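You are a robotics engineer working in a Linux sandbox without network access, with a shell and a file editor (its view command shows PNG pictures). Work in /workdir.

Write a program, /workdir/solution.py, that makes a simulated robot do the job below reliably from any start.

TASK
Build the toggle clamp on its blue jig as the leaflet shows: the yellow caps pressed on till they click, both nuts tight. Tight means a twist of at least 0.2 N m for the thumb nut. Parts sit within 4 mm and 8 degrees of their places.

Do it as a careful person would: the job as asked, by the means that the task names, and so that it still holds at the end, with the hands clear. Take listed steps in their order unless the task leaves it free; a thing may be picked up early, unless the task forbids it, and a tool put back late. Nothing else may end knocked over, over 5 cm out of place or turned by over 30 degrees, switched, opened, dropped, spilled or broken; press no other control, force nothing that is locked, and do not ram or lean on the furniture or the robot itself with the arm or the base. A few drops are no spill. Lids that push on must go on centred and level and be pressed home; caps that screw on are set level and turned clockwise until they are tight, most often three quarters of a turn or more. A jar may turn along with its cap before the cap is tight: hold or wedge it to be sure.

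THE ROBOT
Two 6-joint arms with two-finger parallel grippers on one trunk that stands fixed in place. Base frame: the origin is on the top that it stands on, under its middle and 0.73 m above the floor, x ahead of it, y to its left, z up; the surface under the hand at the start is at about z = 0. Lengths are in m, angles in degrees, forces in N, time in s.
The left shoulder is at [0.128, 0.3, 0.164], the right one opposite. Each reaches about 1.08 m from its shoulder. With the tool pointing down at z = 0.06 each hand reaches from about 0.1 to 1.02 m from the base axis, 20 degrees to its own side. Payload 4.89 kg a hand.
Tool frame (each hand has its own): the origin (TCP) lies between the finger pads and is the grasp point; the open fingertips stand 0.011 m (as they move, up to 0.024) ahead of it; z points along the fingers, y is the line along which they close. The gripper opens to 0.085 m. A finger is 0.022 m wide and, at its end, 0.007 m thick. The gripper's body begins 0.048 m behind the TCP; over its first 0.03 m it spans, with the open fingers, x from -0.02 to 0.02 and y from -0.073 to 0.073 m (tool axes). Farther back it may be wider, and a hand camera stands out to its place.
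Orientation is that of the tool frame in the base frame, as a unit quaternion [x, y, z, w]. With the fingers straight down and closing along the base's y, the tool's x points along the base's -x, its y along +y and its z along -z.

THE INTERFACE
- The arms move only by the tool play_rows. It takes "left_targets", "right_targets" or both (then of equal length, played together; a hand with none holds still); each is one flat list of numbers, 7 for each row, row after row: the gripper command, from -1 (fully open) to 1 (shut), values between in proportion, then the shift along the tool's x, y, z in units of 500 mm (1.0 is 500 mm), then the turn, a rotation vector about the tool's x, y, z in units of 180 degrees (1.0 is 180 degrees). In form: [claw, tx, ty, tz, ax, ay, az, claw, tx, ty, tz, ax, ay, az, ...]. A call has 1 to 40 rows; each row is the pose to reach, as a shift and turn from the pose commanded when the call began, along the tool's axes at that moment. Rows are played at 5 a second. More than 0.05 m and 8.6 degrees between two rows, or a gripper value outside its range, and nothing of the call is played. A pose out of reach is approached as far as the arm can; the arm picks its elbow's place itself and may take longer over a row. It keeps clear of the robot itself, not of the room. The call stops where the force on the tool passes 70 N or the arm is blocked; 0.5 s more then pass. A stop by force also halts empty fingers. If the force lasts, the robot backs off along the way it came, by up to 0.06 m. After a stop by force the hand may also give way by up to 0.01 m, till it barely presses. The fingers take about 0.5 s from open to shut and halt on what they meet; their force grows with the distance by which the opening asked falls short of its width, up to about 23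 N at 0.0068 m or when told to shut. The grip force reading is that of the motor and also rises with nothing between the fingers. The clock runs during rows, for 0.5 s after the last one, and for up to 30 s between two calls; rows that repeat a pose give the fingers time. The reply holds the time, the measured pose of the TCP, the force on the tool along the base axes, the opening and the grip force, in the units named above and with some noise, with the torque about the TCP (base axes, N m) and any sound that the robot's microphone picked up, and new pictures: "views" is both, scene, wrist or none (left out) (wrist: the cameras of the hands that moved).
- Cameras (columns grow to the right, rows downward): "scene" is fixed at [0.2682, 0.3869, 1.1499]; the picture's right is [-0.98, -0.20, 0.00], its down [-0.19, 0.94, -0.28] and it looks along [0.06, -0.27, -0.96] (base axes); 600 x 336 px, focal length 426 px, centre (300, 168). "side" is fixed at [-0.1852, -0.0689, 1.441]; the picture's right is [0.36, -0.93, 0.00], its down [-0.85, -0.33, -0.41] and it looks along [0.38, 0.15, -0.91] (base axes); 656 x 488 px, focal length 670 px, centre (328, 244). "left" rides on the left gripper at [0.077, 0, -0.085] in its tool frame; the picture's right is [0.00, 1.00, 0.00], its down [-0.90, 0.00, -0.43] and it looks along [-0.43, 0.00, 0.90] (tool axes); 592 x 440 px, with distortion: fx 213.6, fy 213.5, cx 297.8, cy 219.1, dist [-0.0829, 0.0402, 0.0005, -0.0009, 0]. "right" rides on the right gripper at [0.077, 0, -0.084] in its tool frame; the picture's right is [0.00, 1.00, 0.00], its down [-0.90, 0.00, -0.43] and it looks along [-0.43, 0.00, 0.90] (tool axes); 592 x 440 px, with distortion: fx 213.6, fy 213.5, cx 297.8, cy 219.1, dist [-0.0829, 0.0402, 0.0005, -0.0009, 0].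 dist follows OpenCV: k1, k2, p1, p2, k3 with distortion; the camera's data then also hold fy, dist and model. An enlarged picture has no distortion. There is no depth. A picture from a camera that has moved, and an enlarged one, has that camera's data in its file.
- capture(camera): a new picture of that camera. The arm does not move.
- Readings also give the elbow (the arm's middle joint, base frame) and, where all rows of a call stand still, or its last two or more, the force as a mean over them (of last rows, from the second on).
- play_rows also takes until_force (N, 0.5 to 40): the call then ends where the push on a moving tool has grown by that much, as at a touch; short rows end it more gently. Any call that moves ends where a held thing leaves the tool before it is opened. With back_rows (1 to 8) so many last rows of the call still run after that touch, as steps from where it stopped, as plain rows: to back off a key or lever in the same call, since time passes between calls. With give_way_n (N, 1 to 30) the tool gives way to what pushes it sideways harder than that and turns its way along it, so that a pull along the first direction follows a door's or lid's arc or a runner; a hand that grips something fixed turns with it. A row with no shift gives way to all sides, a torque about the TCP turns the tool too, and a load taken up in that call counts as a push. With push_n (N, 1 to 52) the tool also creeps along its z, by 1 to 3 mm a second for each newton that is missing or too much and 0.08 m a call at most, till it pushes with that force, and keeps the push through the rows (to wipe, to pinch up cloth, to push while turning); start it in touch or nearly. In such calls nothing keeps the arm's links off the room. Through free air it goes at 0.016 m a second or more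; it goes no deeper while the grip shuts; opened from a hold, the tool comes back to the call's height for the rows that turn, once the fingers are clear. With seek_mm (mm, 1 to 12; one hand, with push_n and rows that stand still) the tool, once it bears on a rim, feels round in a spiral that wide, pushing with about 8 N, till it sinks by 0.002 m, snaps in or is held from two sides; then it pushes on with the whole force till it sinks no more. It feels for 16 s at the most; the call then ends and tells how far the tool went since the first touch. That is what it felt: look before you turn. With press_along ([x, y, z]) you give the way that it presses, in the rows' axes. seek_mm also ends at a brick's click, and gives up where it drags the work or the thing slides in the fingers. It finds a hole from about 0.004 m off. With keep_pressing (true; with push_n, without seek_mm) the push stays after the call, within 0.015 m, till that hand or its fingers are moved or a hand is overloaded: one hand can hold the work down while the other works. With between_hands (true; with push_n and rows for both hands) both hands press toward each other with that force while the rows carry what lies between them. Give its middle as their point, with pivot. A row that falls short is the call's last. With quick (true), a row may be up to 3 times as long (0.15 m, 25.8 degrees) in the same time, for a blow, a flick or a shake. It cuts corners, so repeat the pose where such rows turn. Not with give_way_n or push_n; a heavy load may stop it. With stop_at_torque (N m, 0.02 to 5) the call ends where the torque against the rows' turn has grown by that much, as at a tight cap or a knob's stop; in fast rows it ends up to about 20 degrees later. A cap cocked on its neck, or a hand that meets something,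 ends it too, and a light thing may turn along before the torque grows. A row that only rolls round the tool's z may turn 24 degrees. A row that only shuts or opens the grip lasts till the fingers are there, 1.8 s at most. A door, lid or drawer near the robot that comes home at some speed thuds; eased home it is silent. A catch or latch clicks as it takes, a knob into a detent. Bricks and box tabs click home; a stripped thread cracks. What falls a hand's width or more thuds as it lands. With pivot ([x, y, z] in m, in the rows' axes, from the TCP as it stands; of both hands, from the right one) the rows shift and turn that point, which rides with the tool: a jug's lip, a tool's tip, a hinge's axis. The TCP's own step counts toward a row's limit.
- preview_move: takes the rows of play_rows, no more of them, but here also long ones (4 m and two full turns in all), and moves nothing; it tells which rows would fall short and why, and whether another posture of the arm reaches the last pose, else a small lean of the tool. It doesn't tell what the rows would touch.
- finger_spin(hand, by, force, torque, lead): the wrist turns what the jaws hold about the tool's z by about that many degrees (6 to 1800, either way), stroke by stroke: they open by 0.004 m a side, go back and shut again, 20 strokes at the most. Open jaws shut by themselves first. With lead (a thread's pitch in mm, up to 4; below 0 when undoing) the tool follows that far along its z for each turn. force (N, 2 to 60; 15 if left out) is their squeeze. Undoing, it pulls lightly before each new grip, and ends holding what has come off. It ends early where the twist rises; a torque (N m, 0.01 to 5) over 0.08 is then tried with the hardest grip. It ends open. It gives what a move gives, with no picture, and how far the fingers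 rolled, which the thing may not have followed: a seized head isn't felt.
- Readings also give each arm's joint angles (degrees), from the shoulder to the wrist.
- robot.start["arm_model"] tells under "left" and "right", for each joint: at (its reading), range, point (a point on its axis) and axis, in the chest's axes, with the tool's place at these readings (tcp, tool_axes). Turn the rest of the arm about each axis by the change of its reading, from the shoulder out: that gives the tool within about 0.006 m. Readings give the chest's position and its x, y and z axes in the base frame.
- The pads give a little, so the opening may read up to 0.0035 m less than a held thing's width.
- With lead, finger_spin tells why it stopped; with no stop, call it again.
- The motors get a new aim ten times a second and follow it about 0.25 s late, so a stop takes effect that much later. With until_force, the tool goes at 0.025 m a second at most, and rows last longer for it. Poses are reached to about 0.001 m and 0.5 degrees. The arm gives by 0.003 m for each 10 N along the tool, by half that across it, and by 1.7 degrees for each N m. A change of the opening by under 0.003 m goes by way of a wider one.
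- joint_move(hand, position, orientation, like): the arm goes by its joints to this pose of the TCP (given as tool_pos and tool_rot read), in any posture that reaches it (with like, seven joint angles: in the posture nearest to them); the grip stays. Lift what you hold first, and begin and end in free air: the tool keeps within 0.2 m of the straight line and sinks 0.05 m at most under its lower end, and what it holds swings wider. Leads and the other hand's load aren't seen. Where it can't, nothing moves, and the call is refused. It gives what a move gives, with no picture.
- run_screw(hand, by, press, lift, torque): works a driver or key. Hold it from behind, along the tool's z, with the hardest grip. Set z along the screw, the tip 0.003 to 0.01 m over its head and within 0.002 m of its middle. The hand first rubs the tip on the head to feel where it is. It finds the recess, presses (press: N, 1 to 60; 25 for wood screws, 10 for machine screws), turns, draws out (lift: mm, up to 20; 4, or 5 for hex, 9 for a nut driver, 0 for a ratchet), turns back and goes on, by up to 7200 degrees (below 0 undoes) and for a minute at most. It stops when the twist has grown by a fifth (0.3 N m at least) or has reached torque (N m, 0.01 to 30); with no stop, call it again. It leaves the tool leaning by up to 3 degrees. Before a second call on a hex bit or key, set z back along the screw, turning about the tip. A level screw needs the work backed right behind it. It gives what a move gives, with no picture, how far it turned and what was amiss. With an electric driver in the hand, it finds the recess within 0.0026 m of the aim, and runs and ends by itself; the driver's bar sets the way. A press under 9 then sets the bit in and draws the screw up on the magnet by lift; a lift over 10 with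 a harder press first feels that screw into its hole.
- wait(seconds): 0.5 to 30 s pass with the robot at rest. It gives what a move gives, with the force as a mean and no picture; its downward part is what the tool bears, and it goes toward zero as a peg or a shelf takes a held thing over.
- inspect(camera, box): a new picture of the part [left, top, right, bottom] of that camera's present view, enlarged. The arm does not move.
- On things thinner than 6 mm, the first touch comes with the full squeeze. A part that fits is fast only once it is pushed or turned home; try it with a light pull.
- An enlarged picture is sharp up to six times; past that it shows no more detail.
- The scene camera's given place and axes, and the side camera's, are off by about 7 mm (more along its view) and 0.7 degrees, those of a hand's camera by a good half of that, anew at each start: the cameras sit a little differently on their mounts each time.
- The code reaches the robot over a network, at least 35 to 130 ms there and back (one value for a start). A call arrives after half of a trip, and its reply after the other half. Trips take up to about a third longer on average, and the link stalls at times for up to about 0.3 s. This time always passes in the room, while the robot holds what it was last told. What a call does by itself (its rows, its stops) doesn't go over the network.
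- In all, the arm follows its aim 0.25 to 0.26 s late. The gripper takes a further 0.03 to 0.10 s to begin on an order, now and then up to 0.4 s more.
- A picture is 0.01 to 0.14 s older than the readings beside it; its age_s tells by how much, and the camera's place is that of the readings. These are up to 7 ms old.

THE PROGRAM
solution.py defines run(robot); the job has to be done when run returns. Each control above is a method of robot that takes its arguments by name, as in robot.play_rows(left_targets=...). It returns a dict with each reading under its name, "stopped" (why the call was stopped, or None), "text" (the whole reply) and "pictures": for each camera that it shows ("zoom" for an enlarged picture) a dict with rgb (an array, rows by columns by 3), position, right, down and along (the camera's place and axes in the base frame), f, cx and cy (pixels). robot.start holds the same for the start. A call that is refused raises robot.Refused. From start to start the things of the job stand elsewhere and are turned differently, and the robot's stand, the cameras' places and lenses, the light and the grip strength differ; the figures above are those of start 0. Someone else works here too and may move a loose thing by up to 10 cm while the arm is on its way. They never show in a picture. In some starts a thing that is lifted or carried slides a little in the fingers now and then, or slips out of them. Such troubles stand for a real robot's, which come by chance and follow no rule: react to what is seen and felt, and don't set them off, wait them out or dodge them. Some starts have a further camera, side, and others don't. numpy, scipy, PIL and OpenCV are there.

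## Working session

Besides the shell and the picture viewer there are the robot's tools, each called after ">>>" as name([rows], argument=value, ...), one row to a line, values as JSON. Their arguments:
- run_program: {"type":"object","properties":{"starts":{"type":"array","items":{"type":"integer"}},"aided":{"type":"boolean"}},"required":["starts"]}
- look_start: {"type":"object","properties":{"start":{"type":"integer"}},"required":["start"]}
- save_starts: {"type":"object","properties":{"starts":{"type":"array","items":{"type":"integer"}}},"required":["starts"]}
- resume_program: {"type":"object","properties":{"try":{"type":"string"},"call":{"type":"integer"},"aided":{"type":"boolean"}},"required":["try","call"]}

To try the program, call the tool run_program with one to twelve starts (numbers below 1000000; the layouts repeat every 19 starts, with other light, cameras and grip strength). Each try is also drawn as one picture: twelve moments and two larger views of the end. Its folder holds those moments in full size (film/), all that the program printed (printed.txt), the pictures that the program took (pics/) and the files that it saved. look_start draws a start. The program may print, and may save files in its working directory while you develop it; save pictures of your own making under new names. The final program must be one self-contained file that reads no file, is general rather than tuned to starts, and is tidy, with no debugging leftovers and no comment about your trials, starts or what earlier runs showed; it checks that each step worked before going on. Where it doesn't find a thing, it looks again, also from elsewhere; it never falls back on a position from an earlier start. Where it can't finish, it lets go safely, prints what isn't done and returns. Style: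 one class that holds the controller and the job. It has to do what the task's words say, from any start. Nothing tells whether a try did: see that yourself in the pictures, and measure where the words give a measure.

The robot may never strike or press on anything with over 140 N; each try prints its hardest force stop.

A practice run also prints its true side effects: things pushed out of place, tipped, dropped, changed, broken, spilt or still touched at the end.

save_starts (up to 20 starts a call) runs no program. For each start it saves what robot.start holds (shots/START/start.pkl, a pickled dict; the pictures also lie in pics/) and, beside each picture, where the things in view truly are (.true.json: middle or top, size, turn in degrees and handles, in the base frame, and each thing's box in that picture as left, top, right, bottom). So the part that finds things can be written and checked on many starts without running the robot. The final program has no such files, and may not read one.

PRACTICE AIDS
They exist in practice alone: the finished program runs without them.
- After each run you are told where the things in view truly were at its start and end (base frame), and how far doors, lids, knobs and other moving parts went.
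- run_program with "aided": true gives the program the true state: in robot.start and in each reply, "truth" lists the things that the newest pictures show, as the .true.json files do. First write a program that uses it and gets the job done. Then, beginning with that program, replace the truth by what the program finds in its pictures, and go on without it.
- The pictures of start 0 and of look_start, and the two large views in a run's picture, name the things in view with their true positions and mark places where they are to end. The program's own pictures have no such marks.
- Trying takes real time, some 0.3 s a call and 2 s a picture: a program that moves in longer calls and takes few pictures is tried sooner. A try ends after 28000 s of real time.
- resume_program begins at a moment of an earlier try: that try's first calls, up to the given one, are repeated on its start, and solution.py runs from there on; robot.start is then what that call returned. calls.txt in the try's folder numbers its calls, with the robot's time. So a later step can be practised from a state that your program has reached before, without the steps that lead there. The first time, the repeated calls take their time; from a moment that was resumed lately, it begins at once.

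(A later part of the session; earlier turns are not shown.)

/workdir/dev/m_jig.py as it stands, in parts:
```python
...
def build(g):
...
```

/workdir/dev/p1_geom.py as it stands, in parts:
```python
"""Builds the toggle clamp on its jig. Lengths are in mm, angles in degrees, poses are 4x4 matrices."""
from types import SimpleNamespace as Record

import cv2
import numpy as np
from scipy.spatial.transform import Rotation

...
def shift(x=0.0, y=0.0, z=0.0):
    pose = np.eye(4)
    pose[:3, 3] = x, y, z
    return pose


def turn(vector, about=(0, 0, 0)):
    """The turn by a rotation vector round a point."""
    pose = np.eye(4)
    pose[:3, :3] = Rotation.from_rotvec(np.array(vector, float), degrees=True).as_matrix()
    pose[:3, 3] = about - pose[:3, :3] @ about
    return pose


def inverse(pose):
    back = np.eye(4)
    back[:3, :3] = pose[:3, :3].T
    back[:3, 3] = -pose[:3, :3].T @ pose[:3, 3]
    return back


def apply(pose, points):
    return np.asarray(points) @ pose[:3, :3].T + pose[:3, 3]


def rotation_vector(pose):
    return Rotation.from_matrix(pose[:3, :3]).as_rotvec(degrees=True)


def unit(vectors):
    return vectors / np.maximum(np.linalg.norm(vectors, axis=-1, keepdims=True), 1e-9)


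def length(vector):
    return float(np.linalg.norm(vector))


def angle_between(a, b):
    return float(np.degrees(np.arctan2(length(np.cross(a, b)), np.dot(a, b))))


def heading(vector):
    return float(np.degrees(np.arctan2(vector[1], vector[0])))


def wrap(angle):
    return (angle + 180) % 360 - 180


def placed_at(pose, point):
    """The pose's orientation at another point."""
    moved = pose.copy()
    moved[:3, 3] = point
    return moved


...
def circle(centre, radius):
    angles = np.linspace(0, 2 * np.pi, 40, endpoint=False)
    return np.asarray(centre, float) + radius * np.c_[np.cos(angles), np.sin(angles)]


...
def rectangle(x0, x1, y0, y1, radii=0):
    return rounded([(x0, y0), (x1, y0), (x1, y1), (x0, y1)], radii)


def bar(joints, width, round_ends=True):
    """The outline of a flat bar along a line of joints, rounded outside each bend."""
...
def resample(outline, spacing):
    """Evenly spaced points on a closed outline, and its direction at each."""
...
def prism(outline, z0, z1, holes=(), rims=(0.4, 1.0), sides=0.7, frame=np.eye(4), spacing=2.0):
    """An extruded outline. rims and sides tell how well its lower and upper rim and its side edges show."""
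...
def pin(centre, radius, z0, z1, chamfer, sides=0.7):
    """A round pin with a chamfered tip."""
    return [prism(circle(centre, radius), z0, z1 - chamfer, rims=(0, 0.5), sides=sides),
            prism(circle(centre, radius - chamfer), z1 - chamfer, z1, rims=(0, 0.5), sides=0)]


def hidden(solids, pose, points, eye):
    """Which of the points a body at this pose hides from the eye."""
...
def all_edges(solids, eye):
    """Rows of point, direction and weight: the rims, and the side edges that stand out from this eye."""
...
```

```bash
cd /workdir
cat > dev/p2_parts.py <<'E'


# ---------------------------------------------------------------- the kit
# Parts are drawn as they lie in the finished clamp: the origin is the left stud, z = 0 is a part's underside.

LEFT_STUD, RIGHT_STUD, ARM_PIN, LINK_PIN = np.array([(0.0, 0.0), (75.0, 0.0), (22.0, 30.0), (62.0, 42.0)])
ARM_END, HANDLE_END = np.array([(-79.2, 68.9), (147.5, 118.9)])
BORE = 4.25
BOARD_TOP, JIG_TOP = 10.5, 25.5


def painted(colour, solid):
    solid.colour = colour
    return solid


def body_points(solid, spacing):
    """Points all over a solid's surface, and points well inside it."""
    low, high = solid.low, solid.high
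    depth = cv2.distanceTransform(np.pad(solid.mask, 1).astype(np.uint8), cv2.DIST_L2, 3)[1:-1, 1:-1] / 4
    rows, columns = np.mgrid[spacing * 2:len(depth):spacing * 4, spacing * 2:depth.shape[1]:spacing * 4]
    grid, depth = np.c_[columns.ravel(), rows.ravel()] / 4 + low[:2], depth[rows, columns].ravel()
    rim = resample(solid.outline, spacing)[0]
    layers = [(rim, z) for z in np.linspace(low[2], high[2], 2 + int((high[2] - low[2]) / spacing))]
    layers += [(grid[depth > 0], low[2]), (grid[depth > 0], high[2])]
    inner = grid[depth > min(2.5, depth.max() / 2)]
    return (apply(solid.frame, np.vstack([np.c_[flat, np.full(len(flat), z)] for flat, z in layers])),
            apply(solid.frame, np.c_[inner, np.full(len(inner), 0.3 * low[2] + 0.7 * high[2])]))


def shape(name, solids, period=360, rests=(), grips=(), spacing=2):
    """A rigid thing. It looks the same when turned by period (0: round); rests are the tilts it may lie at."""
    surfaces, probes = [], {}
    for solid in solids:
        surface, inner = body_points(solid, spacing)
        surfaces.append(surface)
        if hasattr(solid, "colour"):
            probes[solid.colour] = np.vstack([probes.get(solid.colour, np.zeros((0, 3))), inner])
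    points = np.vstack(surfaces)
    centre = (points.min(0) + points.max(0)) / 2
    return Record(name=name, solids=solids, period=period, points=points, probes=probes, centre=centre,
                  radius=np.linalg.norm(points - centre, axis=1).max(), grips=grips,
                  rests=[np.eye(4)] + [turn(rest) for rest in rests])


def grip(point, along, width, depth, fits=True):
    """Jaws shut on a width round a point; the fingertips reach depth past it. fits: usable for fitting the part."""
    frame = shift(*point) @ turn(along * Z) @ turn(180 * X)
    return Record(frame=frame, width=width, depth=depth, fits=fits)


def flat(point):
    return np.r_[point, 0.0]


def jig_shape():
    outlines = [rectangle(-16, 91, -42, 13), bar([ARM_END, LEFT_STUD, ARM_PIN], 18), bar([RIGHT_STUD, LINK_PIN], 18),
                bar([ARM_PIN, LINK_PIN, HANDLE_END], 18), rectangle(-25, 45, 109, 121)]
    marks = [prism(outline, 0.3, 0.3, rims=(0, 1), sides=0, spacing=3) for outline in outlines]
    for mark in marks:
        for other in outlines:
            if other is not mark.outline:
                mark.edges = mark.edges[[cv2.pointPolygonTest(other.astype(np.float32), tuple(edge[:2]), True) < -1
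                                         for edge in mark.edges]]
    plate = prism(rectangle(-104.4, 164.3, -59.5, 134.3, 9.8), BOARD_TOP - JIG_TOP, 0, rims=(0, 0.4), sides=0, spacing=8)
    posts = [(-19.45, -25, 3, 9), (94.45, -25, 3, 9), (-8, -45.35, 3, 9), (83, -45.35, 3, 9), (40, 16.3, 3, 4.7),
             (86, 16.3, 3, 4.7), (-72.2, 46.4, 3, 12), (-55.9, 65.1, 3, 12), (50.15, 38.35, 3, 11), (73.8, 45.6, 3, 11),
             (22, 30, 5.7, 4.2), (62, 42, 5.7, 5), (-64, 55.8, 7, 5), (138.5, 110.6, 7, 14.8)]
    return shape("jig", [painted("blue", plate)] + marks + [prism(circle((x, y), radius), 0, top, rims=(0, 0), sides=0)
                                                            for x, y, radius, top in posts], spacing=3)


def foot_shape():
    plate = prism(rectangle(-15.9, 90.9, -36.3, 12.9, (0, 0, 8, 8)), 0, 4.9)
    plate.edges = plate.edges[plate.edges[:, 1] > -36]
    flange = prism(rectangle(-15.9, 90.9, 0, 28, (0, 0, 1.5, 1.5)), 35.9, 41.9, rims=(1, 1), frame=turn(90 * X),
                   holes=[((3, 17), 3.4), ((72, 17), 3.4)])
    studs = pin(LEFT_STUD, 3.95, 5, 45, 1.1) + pin(RIGHT_STUD, 3.95, 5, 45, 1.1)
    return shape("foot", [painted("steel", plate), flange] + studs, rests=[90 * X, -161 * X],
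                 grips=[grip((x, -38.9, 18), 0, 6, 9) for x in (37.5, 25, 50)])


def arm_shape():
    way = unit(ARM_END)
    bolt = shift(*(ARM_END - 1.2 * way), 6.3) @ turn((heading(way) + 90) * Z) @ turn(90 * Y)
    solids = [painted("black", prism(bar([ARM_END, LEFT_STUD, ARM_PIN], 18), 0, 12, holes=[(LEFT_STUD, BORE)])),
              *pin(ARM_PIN, 3.9, 12, 30.7, 1.35), prism(circle((0, 0), 2.9), -15.8, 23.6, rims=(0.3, 0), sides=0.3, frame=bolt),
              prism(circle((0, 0), 5), 23.6, 36.2, rims=(0.3, 0.3), sides=0.3, frame=bolt)]
    return shape("arm", solids, rests=[154 * flat(way)],
                 grips=[grip((*(along * way), 6), heading(way), 18, 4.3) for along in (38, 50, 62)])


def link_shape():
    way, middle = unit(LINK_PIN - RIGHT_STUD), (LINK_PIN + RIGHT_STUD) / 2
    solids = [painted("yellow", prism(bar([RIGHT_STUD, LINK_PIN], 18), 0, 12, holes=[(RIGHT_STUD, BORE)])),
              *pin(LINK_PIN, 3.9, 12, 30.7, 1.35)]
    return shape("link", solids, rests=[90 * flat(way), -90 * flat(way), 160 * np.cross(Z, flat(way))],
                 grips=[grip((*(middle - back * way), 6), heading(way), 18, 4.3) for back in (2, 7)]
                 + [grip((*middle, 6), heading(way) + 90, 62, 4.3, fits=False)])


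def handle_shape():
    way = unit(HANDLE_END - LINK_PIN)
    neck = shift(*LINK_PIN) @ turn(heading(way) * Z)
    plate = prism(bar([ARM_PIN, LINK_PIN, LINK_PIN + 38 * way], 18), 2, 12, holes=[(ARM_PIN, BORE), (LINK_PIN, BORE)])
    plate.edges = plate.edges[(plate.edges[:, :2] - LINK_PIN) @ way < 27]
    sleeve = prism(rectangle(28.2, 114.9, -10.8, 10.8, 3.5), 2.5, 11.3, rims=(0.4, 0.6), sides=0, frame=neck)
    return shape("handle", [painted("steel", plate), painted("red", sleeve)], rests=[180 * X, 90 * flat(way)],
                 grips=[grip((*(LINK_PIN + along * way), 7), heading(way), 21.7, 4.8) for along in (34, 44)])


def strap_shape():
    holes = [(LEFT_STUD, 4.35), (RIGHT_STUD, 4.35)]
    solids = [painted("steel", prism(bar([LEFT_STUD, RIGHT_STUD], 19), 10.5, 16.5, holes=holes, rims=(0.6, 1)))]
    solids += [prism(circle(hole[0], 8.4), 0, 10.5, holes=[hole], rims=(0.5, 0)) for hole in holes]
    return shape("strap", solids, period=180, rests=[180 * X, 90 * X],
                 grips=[grip((x, 0, 13.5), 0, 19, 6) for x in (42, 33)])


def cap_shape():
    solids = [painted("yellow", prism(circle((0, 0), 8), 0, 11, holes=[((0, 0), 4.1)], rims=(0.6, 0), spacing=1.2)),
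              prism(circle((0, 0), 8), 9, 11, rims=(0, 1), sides=0, spacing=1.2),
              prism(circle((0, 0), 6), 11, 12.5, rims=(0, 0.4), sides=0, spacing=1.2)]
    return shape("cap", solids, period=0, rests=[90 * X, 180 * X, 45 * X], grips=[grip((0, 0, 6), 0, 16, 4.3)])


def nut_shape():
    solids = [painted("yellow", prism(circle((0, 0), 12.85), 3.7, 14, holes=[((0, 0), BORE)], spacing=1.5)),
              prism(circle((0, 0), 8), 0, 3.7, holes=[((0, 0), 4.8)], rims=(0.7, 0), spacing=1.5)]
    return shape("nut", solids, period=0, rests=[25 * X, 50 * X, 90 * X, 180 * X], grips=[grip((0, 0, 9), 0, 26, 5.5)])


def tip_reach(opening):
    """How far the fingertips stand ahead of the TCP."""
    return np.sqrt(57 ** 2 - (opening / 2 - 5.5) ** 2) - 33.2


@functools.lru_cache(maxsize=None)
def gripper_shape(opening):
    """The fingers, their links and the palm in the tool frame, for an opening in whole mm."""
    tip, inner = tip_reach(opening), opening / 2
    upright = np.array([[0, 0, 1, 0], [1, 0, 0, 0], [0, 1, 0, 0], [0, 0, 0, 1.0]])
    pieces = [(rectangle(inner, inner + 7, tip - 38, tip), 11), (rectangle(inner + 6, inner + 13.5, tip - 38, tip - 6), 8),
              (np.array([(inner - 0.5, tip - 38), (inner + 15, tip - 37), (inner + 31, tip - 44),
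                         (max(inner + 31, 62), -75), (1, -75), (1, -55)]), 20), (rectangle(0, 37, -85, -48), 20)]
    return shape("gripper", [prism(outline * [side, 1], -half, half, rims=(0, 0), sides=0, frame=upright)
                             for outline, half in pieces for side in (1, -1)], spacing=3)
E
cat > dev/p3_vision.py <<'E'


# ---------------------------------------------------------------- seeing
# A view holds an undistorted picture, its camera's pose, and the gripper that stands in front of it.

def project(view, points):
    local = apply(inverse(view.camera), points)
    depth = np.maximum(local[..., 2:], 1.0)
    return local[..., :2] / depth * view.f + view.centre, depth[..., 0]


def on_level(view, pixels, z):
    """Where the rays through these pixels meet the height z."""
    rays = np.c_[(np.asarray(pixels, float) - view.centre) / view.f, np.ones(len(pixels))] @ view.camera[:3, :3].T
    eye = view.camera[:3, 3]
    return eye + rays * (z - eye[2]) / np.minimum(rays[:, 2:], -0.3)


def smoothed(view, step):
    if step not in view.cache:
        view.cache[step] = cv2.GaussianBlur(view.rgb.astype(np.float32), (0, 0), 0.65 * step)
    return view.cache[step]


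def sample(image, pixels):
    pixels = pixels.astype(np.float32)
    return cv2.remap(image, pixels[..., 0], pixels[..., 1], cv2.INTER_LINEAR, borderMode=cv2.BORDER_REPLICATE)


def open_pixels(view):
    """1 where the picture shows the room, 0 at its rim and on the gripper."""
    if "open" not in view.cache:
        height, width = view.rgb.shape[:2]
        mask = np.zeros((height, width), np.uint8)
        mask[2:-2, 2:-2] = 1
        for solid in view.gripper.solids:
            corners = [(*corner, z) for corner in solid.outline for z in (solid.low[2], solid.high[2])]
            pixels = project(view, apply(view.tool @ solid.frame, corners))[0]
            cv2.fillConvexPoly(mask, cv2.convexHull(np.clip(pixels, -9000, 9000).astype(np.int32)), 0)
        view.cache["open"] = cv2.erode(mask, np.ones((7, 7), np.uint8)).astype(np.float32)
    return view.cache["open"]


def in_sight(view, points, bodies):
    """Which points lie in the picture with neither the gripper nor one of the bodies before them."""
    pixels = project(view, points)[0]
    seen = (pixels > 3).all(1) & (pixels < np.array(view.rgb.shape[1::-1]) - 4).all(1)
    for part, pose in [(view.gripper, view.tool), *bodies]:
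        if seen.any():
            seen[seen] = ~hidden(part.solids, pose, points[seen], view.camera[:3, 3])
    return seen


def visible_edges(view, part, pose, others=()):
    """The part's edges that this view shows, and their share of those that an open view would show."""
    eye = view.camera[:3, 3]
    edges = all_edges(part.solids, apply(inverse(pose), eye))
    edges = edges[~hidden(part.solids, pose, apply(pose, edges[:, :3]), eye)]
    seen = in_sight(view, apply(pose, edges[:, :3]), others)
    return edges[seen], edges[seen, 6].sum() / edges[:, 6].sum()


def nearest_edges(view, pose, edges, reach):
    """Searches across each model edge, reach mm to either side, for an edge in the picture."""
    points = apply(pose, edges[:, :3])
    pixels, depth = project(view, points)
    ways = unit(project(view, points + 0.1 * edges[:, 3:6] @ pose[:3, :3].T)[0] - pixels)
    normals = ways[:, ::-1] * [1, -1]
    scale = view.f / np.median(depth)
    span = min(max(1.3, reach * scale), 40)
    step = max(1, int(span / 7))
    count = int(np.ceil(span / step)) + 2
    across = np.arange(-count, count + 1) * step
    line = pixels[:, None] + normals[:, None] * across[:, None]
    profile = sum(sample(smoothed(view, step), line + ways[:, None] * aside * step) for aside in (-1.5, 0, 1.5)) / 3
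    slope = np.linalg.norm(profile[:, 2:] - profile[:, :-2], axis=2) / 2
    before, peak, after = slope[:, :-2], slope[:, 1:-1], slope[:, 2:]
    offsets = across[2:-2] + step * np.clip(0.5 * (before - after) / np.minimum(before - 2 * peak + after, -1e-6), -1, 1)
    contrast = np.where((peak >= before) & (peak > after), peak, 0)
    best = np.arange(len(edges)), (contrast / (contrast + 10) * np.exp(-0.8 * (offsets / span) ** 2)).argmax(1)
    slant = np.c_[normals, -(normals * (pixels - view.centre)).sum(1) / view.f] * (view.f / scale / depth)[:, None]
    return Record(points=points, offset=offsets[best] / scale, contrast=contrast[best], weight=edges[:, 6],
                  across=slant @ view.camera[:3, :3].T, reach=span / scale, pixel=1 / scale)


def motion_rows(found, pivot):
    """How a shift and a turn about the pivot move the model across its edges in the picture."""
    return np.c_[found.across, np.radians(np.cross(found.points - pivot, found.across))]


def solve_robustly(rows, founds, stiffness, pull):
    """The step that best closes the gaps between model and picture, with outliers set aside."""
    offsets = np.concatenate([found.offset for found in founds])
    trust = np.concatenate([found.weight * found.contrast / (found.contrast + 8) / max(0.3, found.pixel) ** 2
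                            for found in founds])
    spread = np.concatenate([np.full(len(found.offset), 0.5 * found.reach) for found in founds])
    step = np.zeros(rows.shape[1])
    for _ in range(4):
        weighted = rows.T * trust / (1 + ((offsets - rows @ step) / spread) ** 2) ** 2
        step = np.linalg.solve(weighted @ rows + stiffness, weighted @ offsets + pull)
    return step


def refine(part, pose, views, reaches, slack=(20, 20, 20, 30, 30, 30), others=()):
    """Moves the model onto the edges in the views. slack: how far it may be off, along and about its own axes."""
    axes = np.kron(np.eye(2), pose[:3, :3])
    prior = axes @ np.diag(1 / np.array(slack, float) ** 2) @ axes.T
    first, edges = pose, None
    for index, reach in enumerate(reaches):
        if index % 3 == 0:
            edges = [visible_edges(view, part, pose, others)[0] for view in views]
        founds = [nearest_edges(view, pose, seen, reach) for view, seen in zip(views, edges) if len(seen) > 8]
        if not founds:
            break
        pivot = apply(pose, part.centre)
        strayed = np.r_[apply(first, part.centre) - pivot, rotation_vector(first @ inverse(pose))]
        damping = np.diag([0.3, 0.3, 0.3, 0.05, 0.05, 0.05]) * min(reach, 2)
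        step = solve_robustly(np.vstack([motion_rows(found, pivot) for found in founds]), founds,
                              prior + damping, prior @ strayed)
        pose = shift(*step[:3]) @ turn(step[3:], pivot) @ pose
    return pose


def edge_support(part, pose, view, others=()):
    """The share of the model's visible edges that the picture bears out, 0 to 1."""
    edges, share = visible_edges(view, part, pose, others)
    if len(edges) <= 8:
        return 0.0
    found = nearest_edges(view, pose, edges, 0.6)
    near = np.exp(-0.5 * (found.offset / max(0.3, 0.6 * found.pixel)) ** 2)
    clear = found.contrast ** 2 / (found.contrast ** 2 + 3.5 ** 2)
    return float(np.average(near * clear, weights=found.weight)) * min(1.0, share / 0.3)


def colour_support(part, pose, view, others=()):
    """How well the picture has the part's colours where the part should be, 0 to 1."""
    def ramp(value, low, high):
        return np.clip((value - low) / (high - low), 0, 1)
    support, image = 1.0, smoothed(view, 1)
    for colour, probes in part.probes.items():
        points = apply(pose, probes[::1 + len(probes) // 150])
        points = points[in_sight(view, points, others)]
        if len(points) < 3:
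            support *= 0.8
            continue
        red, green, blue = sample(image, project(view, points)[0][None])[0].T
        top = np.maximum(np.maximum(red, green), blue) + 10
        shade = top / (np.percentile(image[::8, ::8].max(2), 70) + 10)
        yellow, scarlet = ramp((np.minimum(red, green) - blue) / top, 0.12, 0.26), ramp((red - green) / top, 0.3, 0.45)
        azure = ramp((blue - red) / top, 0.15, 0.28)
        match = {"yellow": yellow * (1 - scarlet), "red": scarlet, "blue": azure,
                 "black": (1 - yellow) * (1 - scarlet) * ramp(shade, 0.85, 0.6),
                 "steel": (1 - ramp((np.minimum(red, green) - blue) / top, 0.25, 0.4)) * (1 - scarlet)
                 * (1 - ramp((blue - red) / top, 0.25, 0.4)) * ramp(shade, 0.2, 0.35)}[colour]
        support *= min(1.0, float(match.mean()) / 0.65)
    return support


def likeness(part, pose, view, others=()):
    return edge_support(part, pose, view, others) * colour_support(part, pose, view, others)


def edge_maps(view, window, cell, z):
    """Maps of a level window of the room, one for each of 8 edge directions: how clearly such an edge shows."""
    key = (*window, cell, z)
    if key not in view.cache:
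        x0, y0, columns, rows = window
        ys, xs = (np.mgrid[:2 * rows, :2 * columns] - 0.5) * cell / 2
        pixels, depth = project(view, np.dstack([xs + x0, ys + y0, np.full(xs.shape, z)]))
        image = sample(smoothed(view, max(1, int(cell / 2 * view.f / np.median(depth)))), pixels)
        dx, dy = (cv2.Sobel(image, cv2.CV_32F, *order) / 8 for order in ((1, 0), (0, 1)))
        xx, yy, xy = (dx * dx).sum(2), (dy * dy).sum(2), (dx * dy).sum(2)
        power, shown = xx + yy + 1e-6, sample(open_pixels(view), pixels) > 0.5
        clear = np.sqrt(power) / (np.sqrt(power) + 6)
        maps = []
        for angle in np.arange(8) * np.pi / 8:
            c, s = np.float32([np.cos(angle), np.sin(angle)])
            response = np.where(shown, clear * ((xx * s * s + yy * c * c - 2 * xy * s * c) / power) ** 4, 0.15)
            maps.append((255 * cv2.dilate(response, np.ones((2, 2), np.uint8))[1::2, 1::2]).astype(np.uint16))
        view.cache[key] = maps
    return view.cache[key]


def match_outline(view, part, rest, level, cell, count, towards=Z):
    """The best few poses of a part that lies at this tilt on this level, found by sliding its outline about."""
    height, width = view.rgb.shape[:2]
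    corners = on_level(view, [(0, 0), (width, 0), (0, height), (width, height)], level)[:, :2]
    low = corners.min(0) // cell * cell
    columns, rows = ((corners.max(0) - low) // cell).astype(int)
    lying = rest @ shift(*-part.centre)
    lying = shift(z=level - apply(lying, part.points)[:, 2].min()) @ lying
    period = part.period if abs(rest[2, 2]) > 0.99 else 360
    margin = int(part.radius / cell) + 2
    best, best_yaw, padded = np.zeros((rows, columns), np.float32), np.zeros((rows, columns)), {}
    sight = None
    for yaw in np.arange(0, max(period, 1), min(15, np.degrees(1.8 * cell / part.radius))):
        pose = turn(yaw * Z) @ lying
        if sight is None or angle_between(sight, pose[:3, :3].T @ towards) > 10:
            sight = pose[:3, :3].T @ towards
            edges = all_edges(part.solids, part.centre + 1000 * sight)
            edges = edges[~hidden(part.solids, np.eye(4), edges[:, :3], part.centre + 1000 * sight)]
            edges = edges[np.abs(edges[:, 3:6] @ pose[2, :3]) < 0.8]
            share = np.cumsum(edges[:, 6] ** 2)
            edges = edges[np.searchsorted(share, (np.arange(90) + 0.5) * share[-1] / 90)]
        points, ways = apply(pose, edges[:, :3]), edges[:, 3:6] @ pose[:3, :3].T
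        ways = ways - towards * ways[:, 2:] / towards[2]
        levels = np.round(points[:, 2] / 4) * 4
        points = points + towards * ((levels - points[:, 2]) / towards[2])[:, None]
        total = np.zeros((rows, columns), np.uint16)
        for (column, row), z, way in zip(np.round(points[:, :2] / cell).astype(int) + margin, levels, ways):
            key = z, round(heading(way) / 22.5) % 8
            if key not in padded:
                padded[key] = np.pad(edge_maps(view, (*low, columns, rows), cell, z)[key[1]], margin, constant_values=38)
            total += padded[key][row:row + rows, column:column + columns]
        best_yaw[total > best] = yaw
        np.maximum(best, total, out=best)
    peaks = np.argwhere(best == cv2.dilate(best, np.ones((7, 7), np.uint8)))
    poses = []
    for row, column in peaks[np.argsort(-best[tuple(peaks.T)])][:12 * count]:
        pose = shift(*(low + cell * np.array([column, row]))) @ turn(best_yaw[row, column] * Z) @ lying
        if colour_support(part, pose, view) > 0.4:
            poses.append(pose)
        if len(poses) == count:
            break
    return poses


def calibrate_camera(jig, pose, views, slack):
    """Fits the jig's pose and the error of the camera's mount together. Returns both."""
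    mount, first = inverse(views[0].nominal) @ views[0].camera, pose
    prior = np.diag(1 / np.r_[slack, 6, 6, 6, 1, 1, 1] ** 2)
    for reach in (6, 5, 4, 3, 2, 1.5, 1, 0.7, 0.5, 0.5):
        pivot, founds, rows = apply(pose, jig.centre), [], []
        for view in views:
            edges = visible_edges(view, jig, pose)[0]
            if len(edges) > 8:
                founds.append(nearest_edges(view, pose, edges, reach))
                camera_rows = motion_rows(founds[-1], view.camera[:3, 3]) @ np.kron(np.eye(2), view.camera[:3, :3])
                rows.append(np.c_[motion_rows(founds[-1], pivot), -camera_rows])
        if not founds:
            break
        strayed = np.r_[apply(first, jig.centre) - pivot, rotation_vector(first @ inverse(pose)),
                        -mount[:3, 3], -rotation_vector(mount)]
        step = solve_robustly(np.vstack(rows), founds, prior, prior @ strayed)
        pose = shift(*step[:3]) @ turn(step[3:6], pivot) @ pose
        mount = mount @ shift(*step[6:9]) @ turn(step[9:])
        for view in views:
            view.camera = view.nominal @ mount
            view.cache.pop("open", None)
    return pose, mount
E
cat > dev/p4_reach.py <<'E'


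# ---------------------------------------------------------------- reaching

def arm_figures(model, chest):
    """The lengths of an arm, from the robot's own description of it."""
    points, axes = 1000 * (np.array(model["point"]) + chest), np.array(model["axis"])
    tcp = 1000 * (np.array(model["tcp"]) + chest)

    def apart(a, b):
        return length(np.cross(points[b] - points[a], axes[1]))
    offset = (points[5] - points[0]) @ axes[1]
    return Record(base=points[0], side=np.sign(offset), offset=abs(offset), upper=apart(1, 3), fore=apart(3, 4),
                  wrist=abs((points[6] - points[5]) @ axes[5]), hand=abs((tcp - points[5]) @ axes[6]))


def posture(arm, tool):
    """The arm's elbow-up posture for a tool pose, or None where there is none."""
    wrist = tool[:3, 3] - arm.hand * tool[:3, 2]
    radius = length((wrist - arm.base)[:2])
    if radius < arm.offset + 25:
        return None
    bearing = heading(wrist - arm.base) - arm.side * np.degrees(np.arcsin(arm.offset / radius))
    ahead = np.array([np.cos(np.radians(bearing)), np.sin(np.radians(bearing)), 0])
    aside = np.array([-ahead[1], ahead[0], 0])
    link = np.cross(tool[:3, 2], aside)
    if length(link) < 0.35:
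        return None
    link = unit(link)
    out, up = (wrist - arm.wrist * link - arm.base) @ np.array([ahead, Z]).T
    bend = np.arccos(np.clip((out ** 2 + up ** 2 - arm.upper ** 2 - arm.fore ** 2) / (2 * arm.upper * arm.fore), -1, 1))
    if not 12 < np.degrees(bend) < 160:
        return None
    lean = np.arctan2(out, up) - np.arctan2(arm.fore * np.sin(bend), arm.upper + arm.fore * np.cos(bend))
    roll = np.degrees(np.arctan2(np.cross(-link, tool[:3, 0]) @ tool[:3, 2], -link @ tool[:3, 0]))
    return Record(bearing=bearing, roll=roll, wrist=wrist, link=link, inward=arm.side * aside,
                  elbow=arm.base + arm.upper * (np.sin(lean) * ahead + np.cos(lean) * Z),
                  knuckle=arm.base + out * ahead + up * Z)


def spheres(*capsules):
    """Rows of centre and radius that fill the capsules."""
    return np.vstack([np.c_[np.linspace(a, b, count), np.full(count, radius)] for a, b, radius, count in capsules])


def arm_spheres(arm, tool, joints):
    """The arm as three sets of spheres: base to elbow, the forearm, and the wrist with the hand."""
    base, inward, elbow, knuckle = arm.base, joints.inward, joints.elbow, joints.knuckle
    inner = spheres((base - 140 * Z, base - 110 * Z, 74, 2), (base - 70 * Z, base + 15 * Z, 62, 4),
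                    (base, base + 150 * inward, 62, 6), (base + 138 * inward, elbow + 138 * inward, 56, 13),
                    (elbow + 150 * inward, elbow, 62, 5))
    middle = spheres((elbow + 7 * inward, knuckle + 7 * inward, 48, 12), (knuckle, knuckle + 145 * inward, 46, 5))
    fixtures = apply(tool, [(0, 0, -85), (0, -50, -55), (0, 50, -55), (55, 0, -100), (82, 0, -90), (-48, 0, -85)])
    outer = spheres((knuckle + arm.offset * inward, joints.wrist + 20 * joints.link, 44, 4),
                    (joints.wrist - 15 * tool[:3, 2], fixtures[0], 42, 7), (fixtures[1], fixtures[2], 24, 4),
                    (fixtures[3], fixtures[4], 22, 2), (fixtures[5], fixtures[5], 26, 1), (tool[:3, 3], tool[:3, 3], 24, 1))
    return inner, middle, outer


def gap(first, second):
    return float((cdist(first[:, :3], second[:, :3]) - first[:, 3:] - second[:, 3]).min())


def straight(start, end, step, turn_step=7.0, pivot=(0, 0, 0)):
    """Poses along a straight line, the start left out. The turn is about the pivot, given in the tool frame."""
    way, spin = apply(end, pivot) - apply(start, pivot), rotation_vector(end @ inverse(start))
    count = max(1, int(np.ceil(max(length(way) / step, length(spin) / turn_step))))
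    return [shift(*(way * part)) @ turn(spin * part, apply(start, pivot)) @ start for part in np.arange(1, count + 1) / count]


def sweep(arm, start, end):
    """Poses along an arc round the arm's base, with the hand turning the way that its last joint allows."""
    first, last = posture(arm, start), posture(arm, end)
    if first is None or last is None:
        return straight(start, end, 40)
    yaw = wrap(last.bearing - first.bearing) - (last.roll - first.roll)
    rest = rotation_vector(inverse(start) @ turn(-yaw * Z) @ end)
    a, b = start[:3, 3] - arm.base, end[:3, 3] - arm.base
    swing = wrap(heading(b) - heading(a))
    b = apply(turn(-swing * Z), b)
    distance = length(b - a) + np.radians(abs(swing)) * max(length(a[:2]), length(b[:2]))
    count = max(1, int(np.ceil(max(distance / 44, (abs(yaw) + length(rest)) / 8))))
    return [placed_at(turn(yaw * part * Z) @ start @ turn(rest * part), arm.base + apply(turn(swing * part * Z), a + (b - a) * part))
            for part in np.arange(1, count + 1) / count]


def hand_down(point, yaw=0.0, pitch=0.0):
    """The tool pointing down at a point; at yaw 0 its camera looks ahead, and pitch turns the camera downward."""
    return shift(*point) @ turn(yaw * Z) @ turn((180 + pitch) * Y)
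E
python3 - <<'E'
s=open('/workdir/dev/p1_geom.py').read()
s=s.replace("from types import SimpleNamespace as Record\n","import functools\nfrom types import SimpleNamespace as Record\n").replace("from scipy.spatial.transform","from scipy.spatial.distance import cdist\nfrom scipy.spatial.transform")
open('/workdir/dev/p1_geom.py','w').write(s)
E
cat dev/p1_geom.py dev/p2_parts.py dev/p3_vision.py dev/p4_reach.py > dev/lib.py; cd dev; python3 - <<'E'
import time,pickle
from lib import *
t=time.time()
for f in (jig_shape,foot_shape,arm_shape,link_shape,handle_shape,strap_shape,cap_shape,nut_shape):
    p=f(); print(p.name,len(p.points),{k:len(v) for k,v in p.probes.items()},p.centre.round(1),round(p.radius,1),len(all_edges(p.solids,np.array([0,100,300]))))
print(len(gripper_shape(85).points),time.time()-t)
d=pickle.load(open('../shots/0/start.pkl','rb'))
for h in('left','right'):
    a=arm_figures(d['arm_model'][h],np.array(d['chest position'])); print(a)
    T=np.eye(4); T[:3,:3]=Rotation.from_quat(d[h+'_tool_rot']).as_matrix(); T[:3,3]=np.array(d[h+'_tool_pos'])*1000
    print(posture(a,T),d[h+'_joint angles'],d[h+'_elbow'])
E
```

```text
jig 18726 {'blue': 5538} [30.  37.4 -0.1] 162.4 447
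foot 6066 {'steel': 1119} [ 37.5 -14.5  22.5] 64.0 660
arm 3342 {'black': 445} [-37.4  36.5  15.4] 70.4 512
link 1250 {'yellow': 133} [68.5 21.  15.4] 34.5 242
handle 3055 {'steel': 211, 'red': 328} [83.1 73.2  7. ] 83.9 484
strap 1754 {'steel': 223} [37.5  0.   8.2] 47.6 438
cap 506 {'yellow': 28} [-0.   0.   6.2] 10.2 161
nut 613 {'yellow': 53} [-0.  0.  7.] 14.6 257
6524 0.16654229164123535
namespace(base=array([ 59.9, 419.8, 163.9]), side=np.float64(-1.0), offset=np.float64(133.98706), upper=425.03703700250736, fore=392.05233628533944, wrist=np.float64(100.01223999999999), hand=np.float64(242.00872))
namespace(bearing=np.float64(29.380047065758667), roll=np.float64(29.380047065758667), wrist=array([488.6    , 507.4    , 511.30872]), link=array([0.87138471, 0.49060033, 0.        ]), inward=array([ 0.49060033, -0.87138471, -0.        ]), elbow=array([-9.88937153e-02,  3.86019884e+02,  5.83322841e+02]), knuckle=array([335.71676732, 575.08823799, 511.30872   ])) [-29.3, -9.4, 0.0, 109.9, 100.6, 90.0, -29.3] [0.0039, 0.38, 0.5813]
namespace(base=array([  59.9, -420.2,  163.9]), side=np.float64(1.0), offset=np.float64(133.99962999999997), upper=425.0699922901263, fore=392.0093212594918, wrist=np.float64(99.98453000000008), hand=np.float64(242.07248999999993))
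namespace(bearing=np.float64(22.301418811004325), roll=np.float64(22.30141881100433), wrist=array([556.7    , -71.6    , 570.97249]), link=array([0.92520032, 0.37947907, 0.        ]), inward=array([-0.37947907,  0.92520032,  0.        ]), elbow=array([ 152.40070189, -382.26002145,  577.04486143]), knuckle=array([ 515.0443357 , -233.51853727,  570.97249   ])) [22.3, 13.5, 0.0, 77.4, 91.0, 90.0, 22.3] [0.1494, -0.3738, 0.5753]
```

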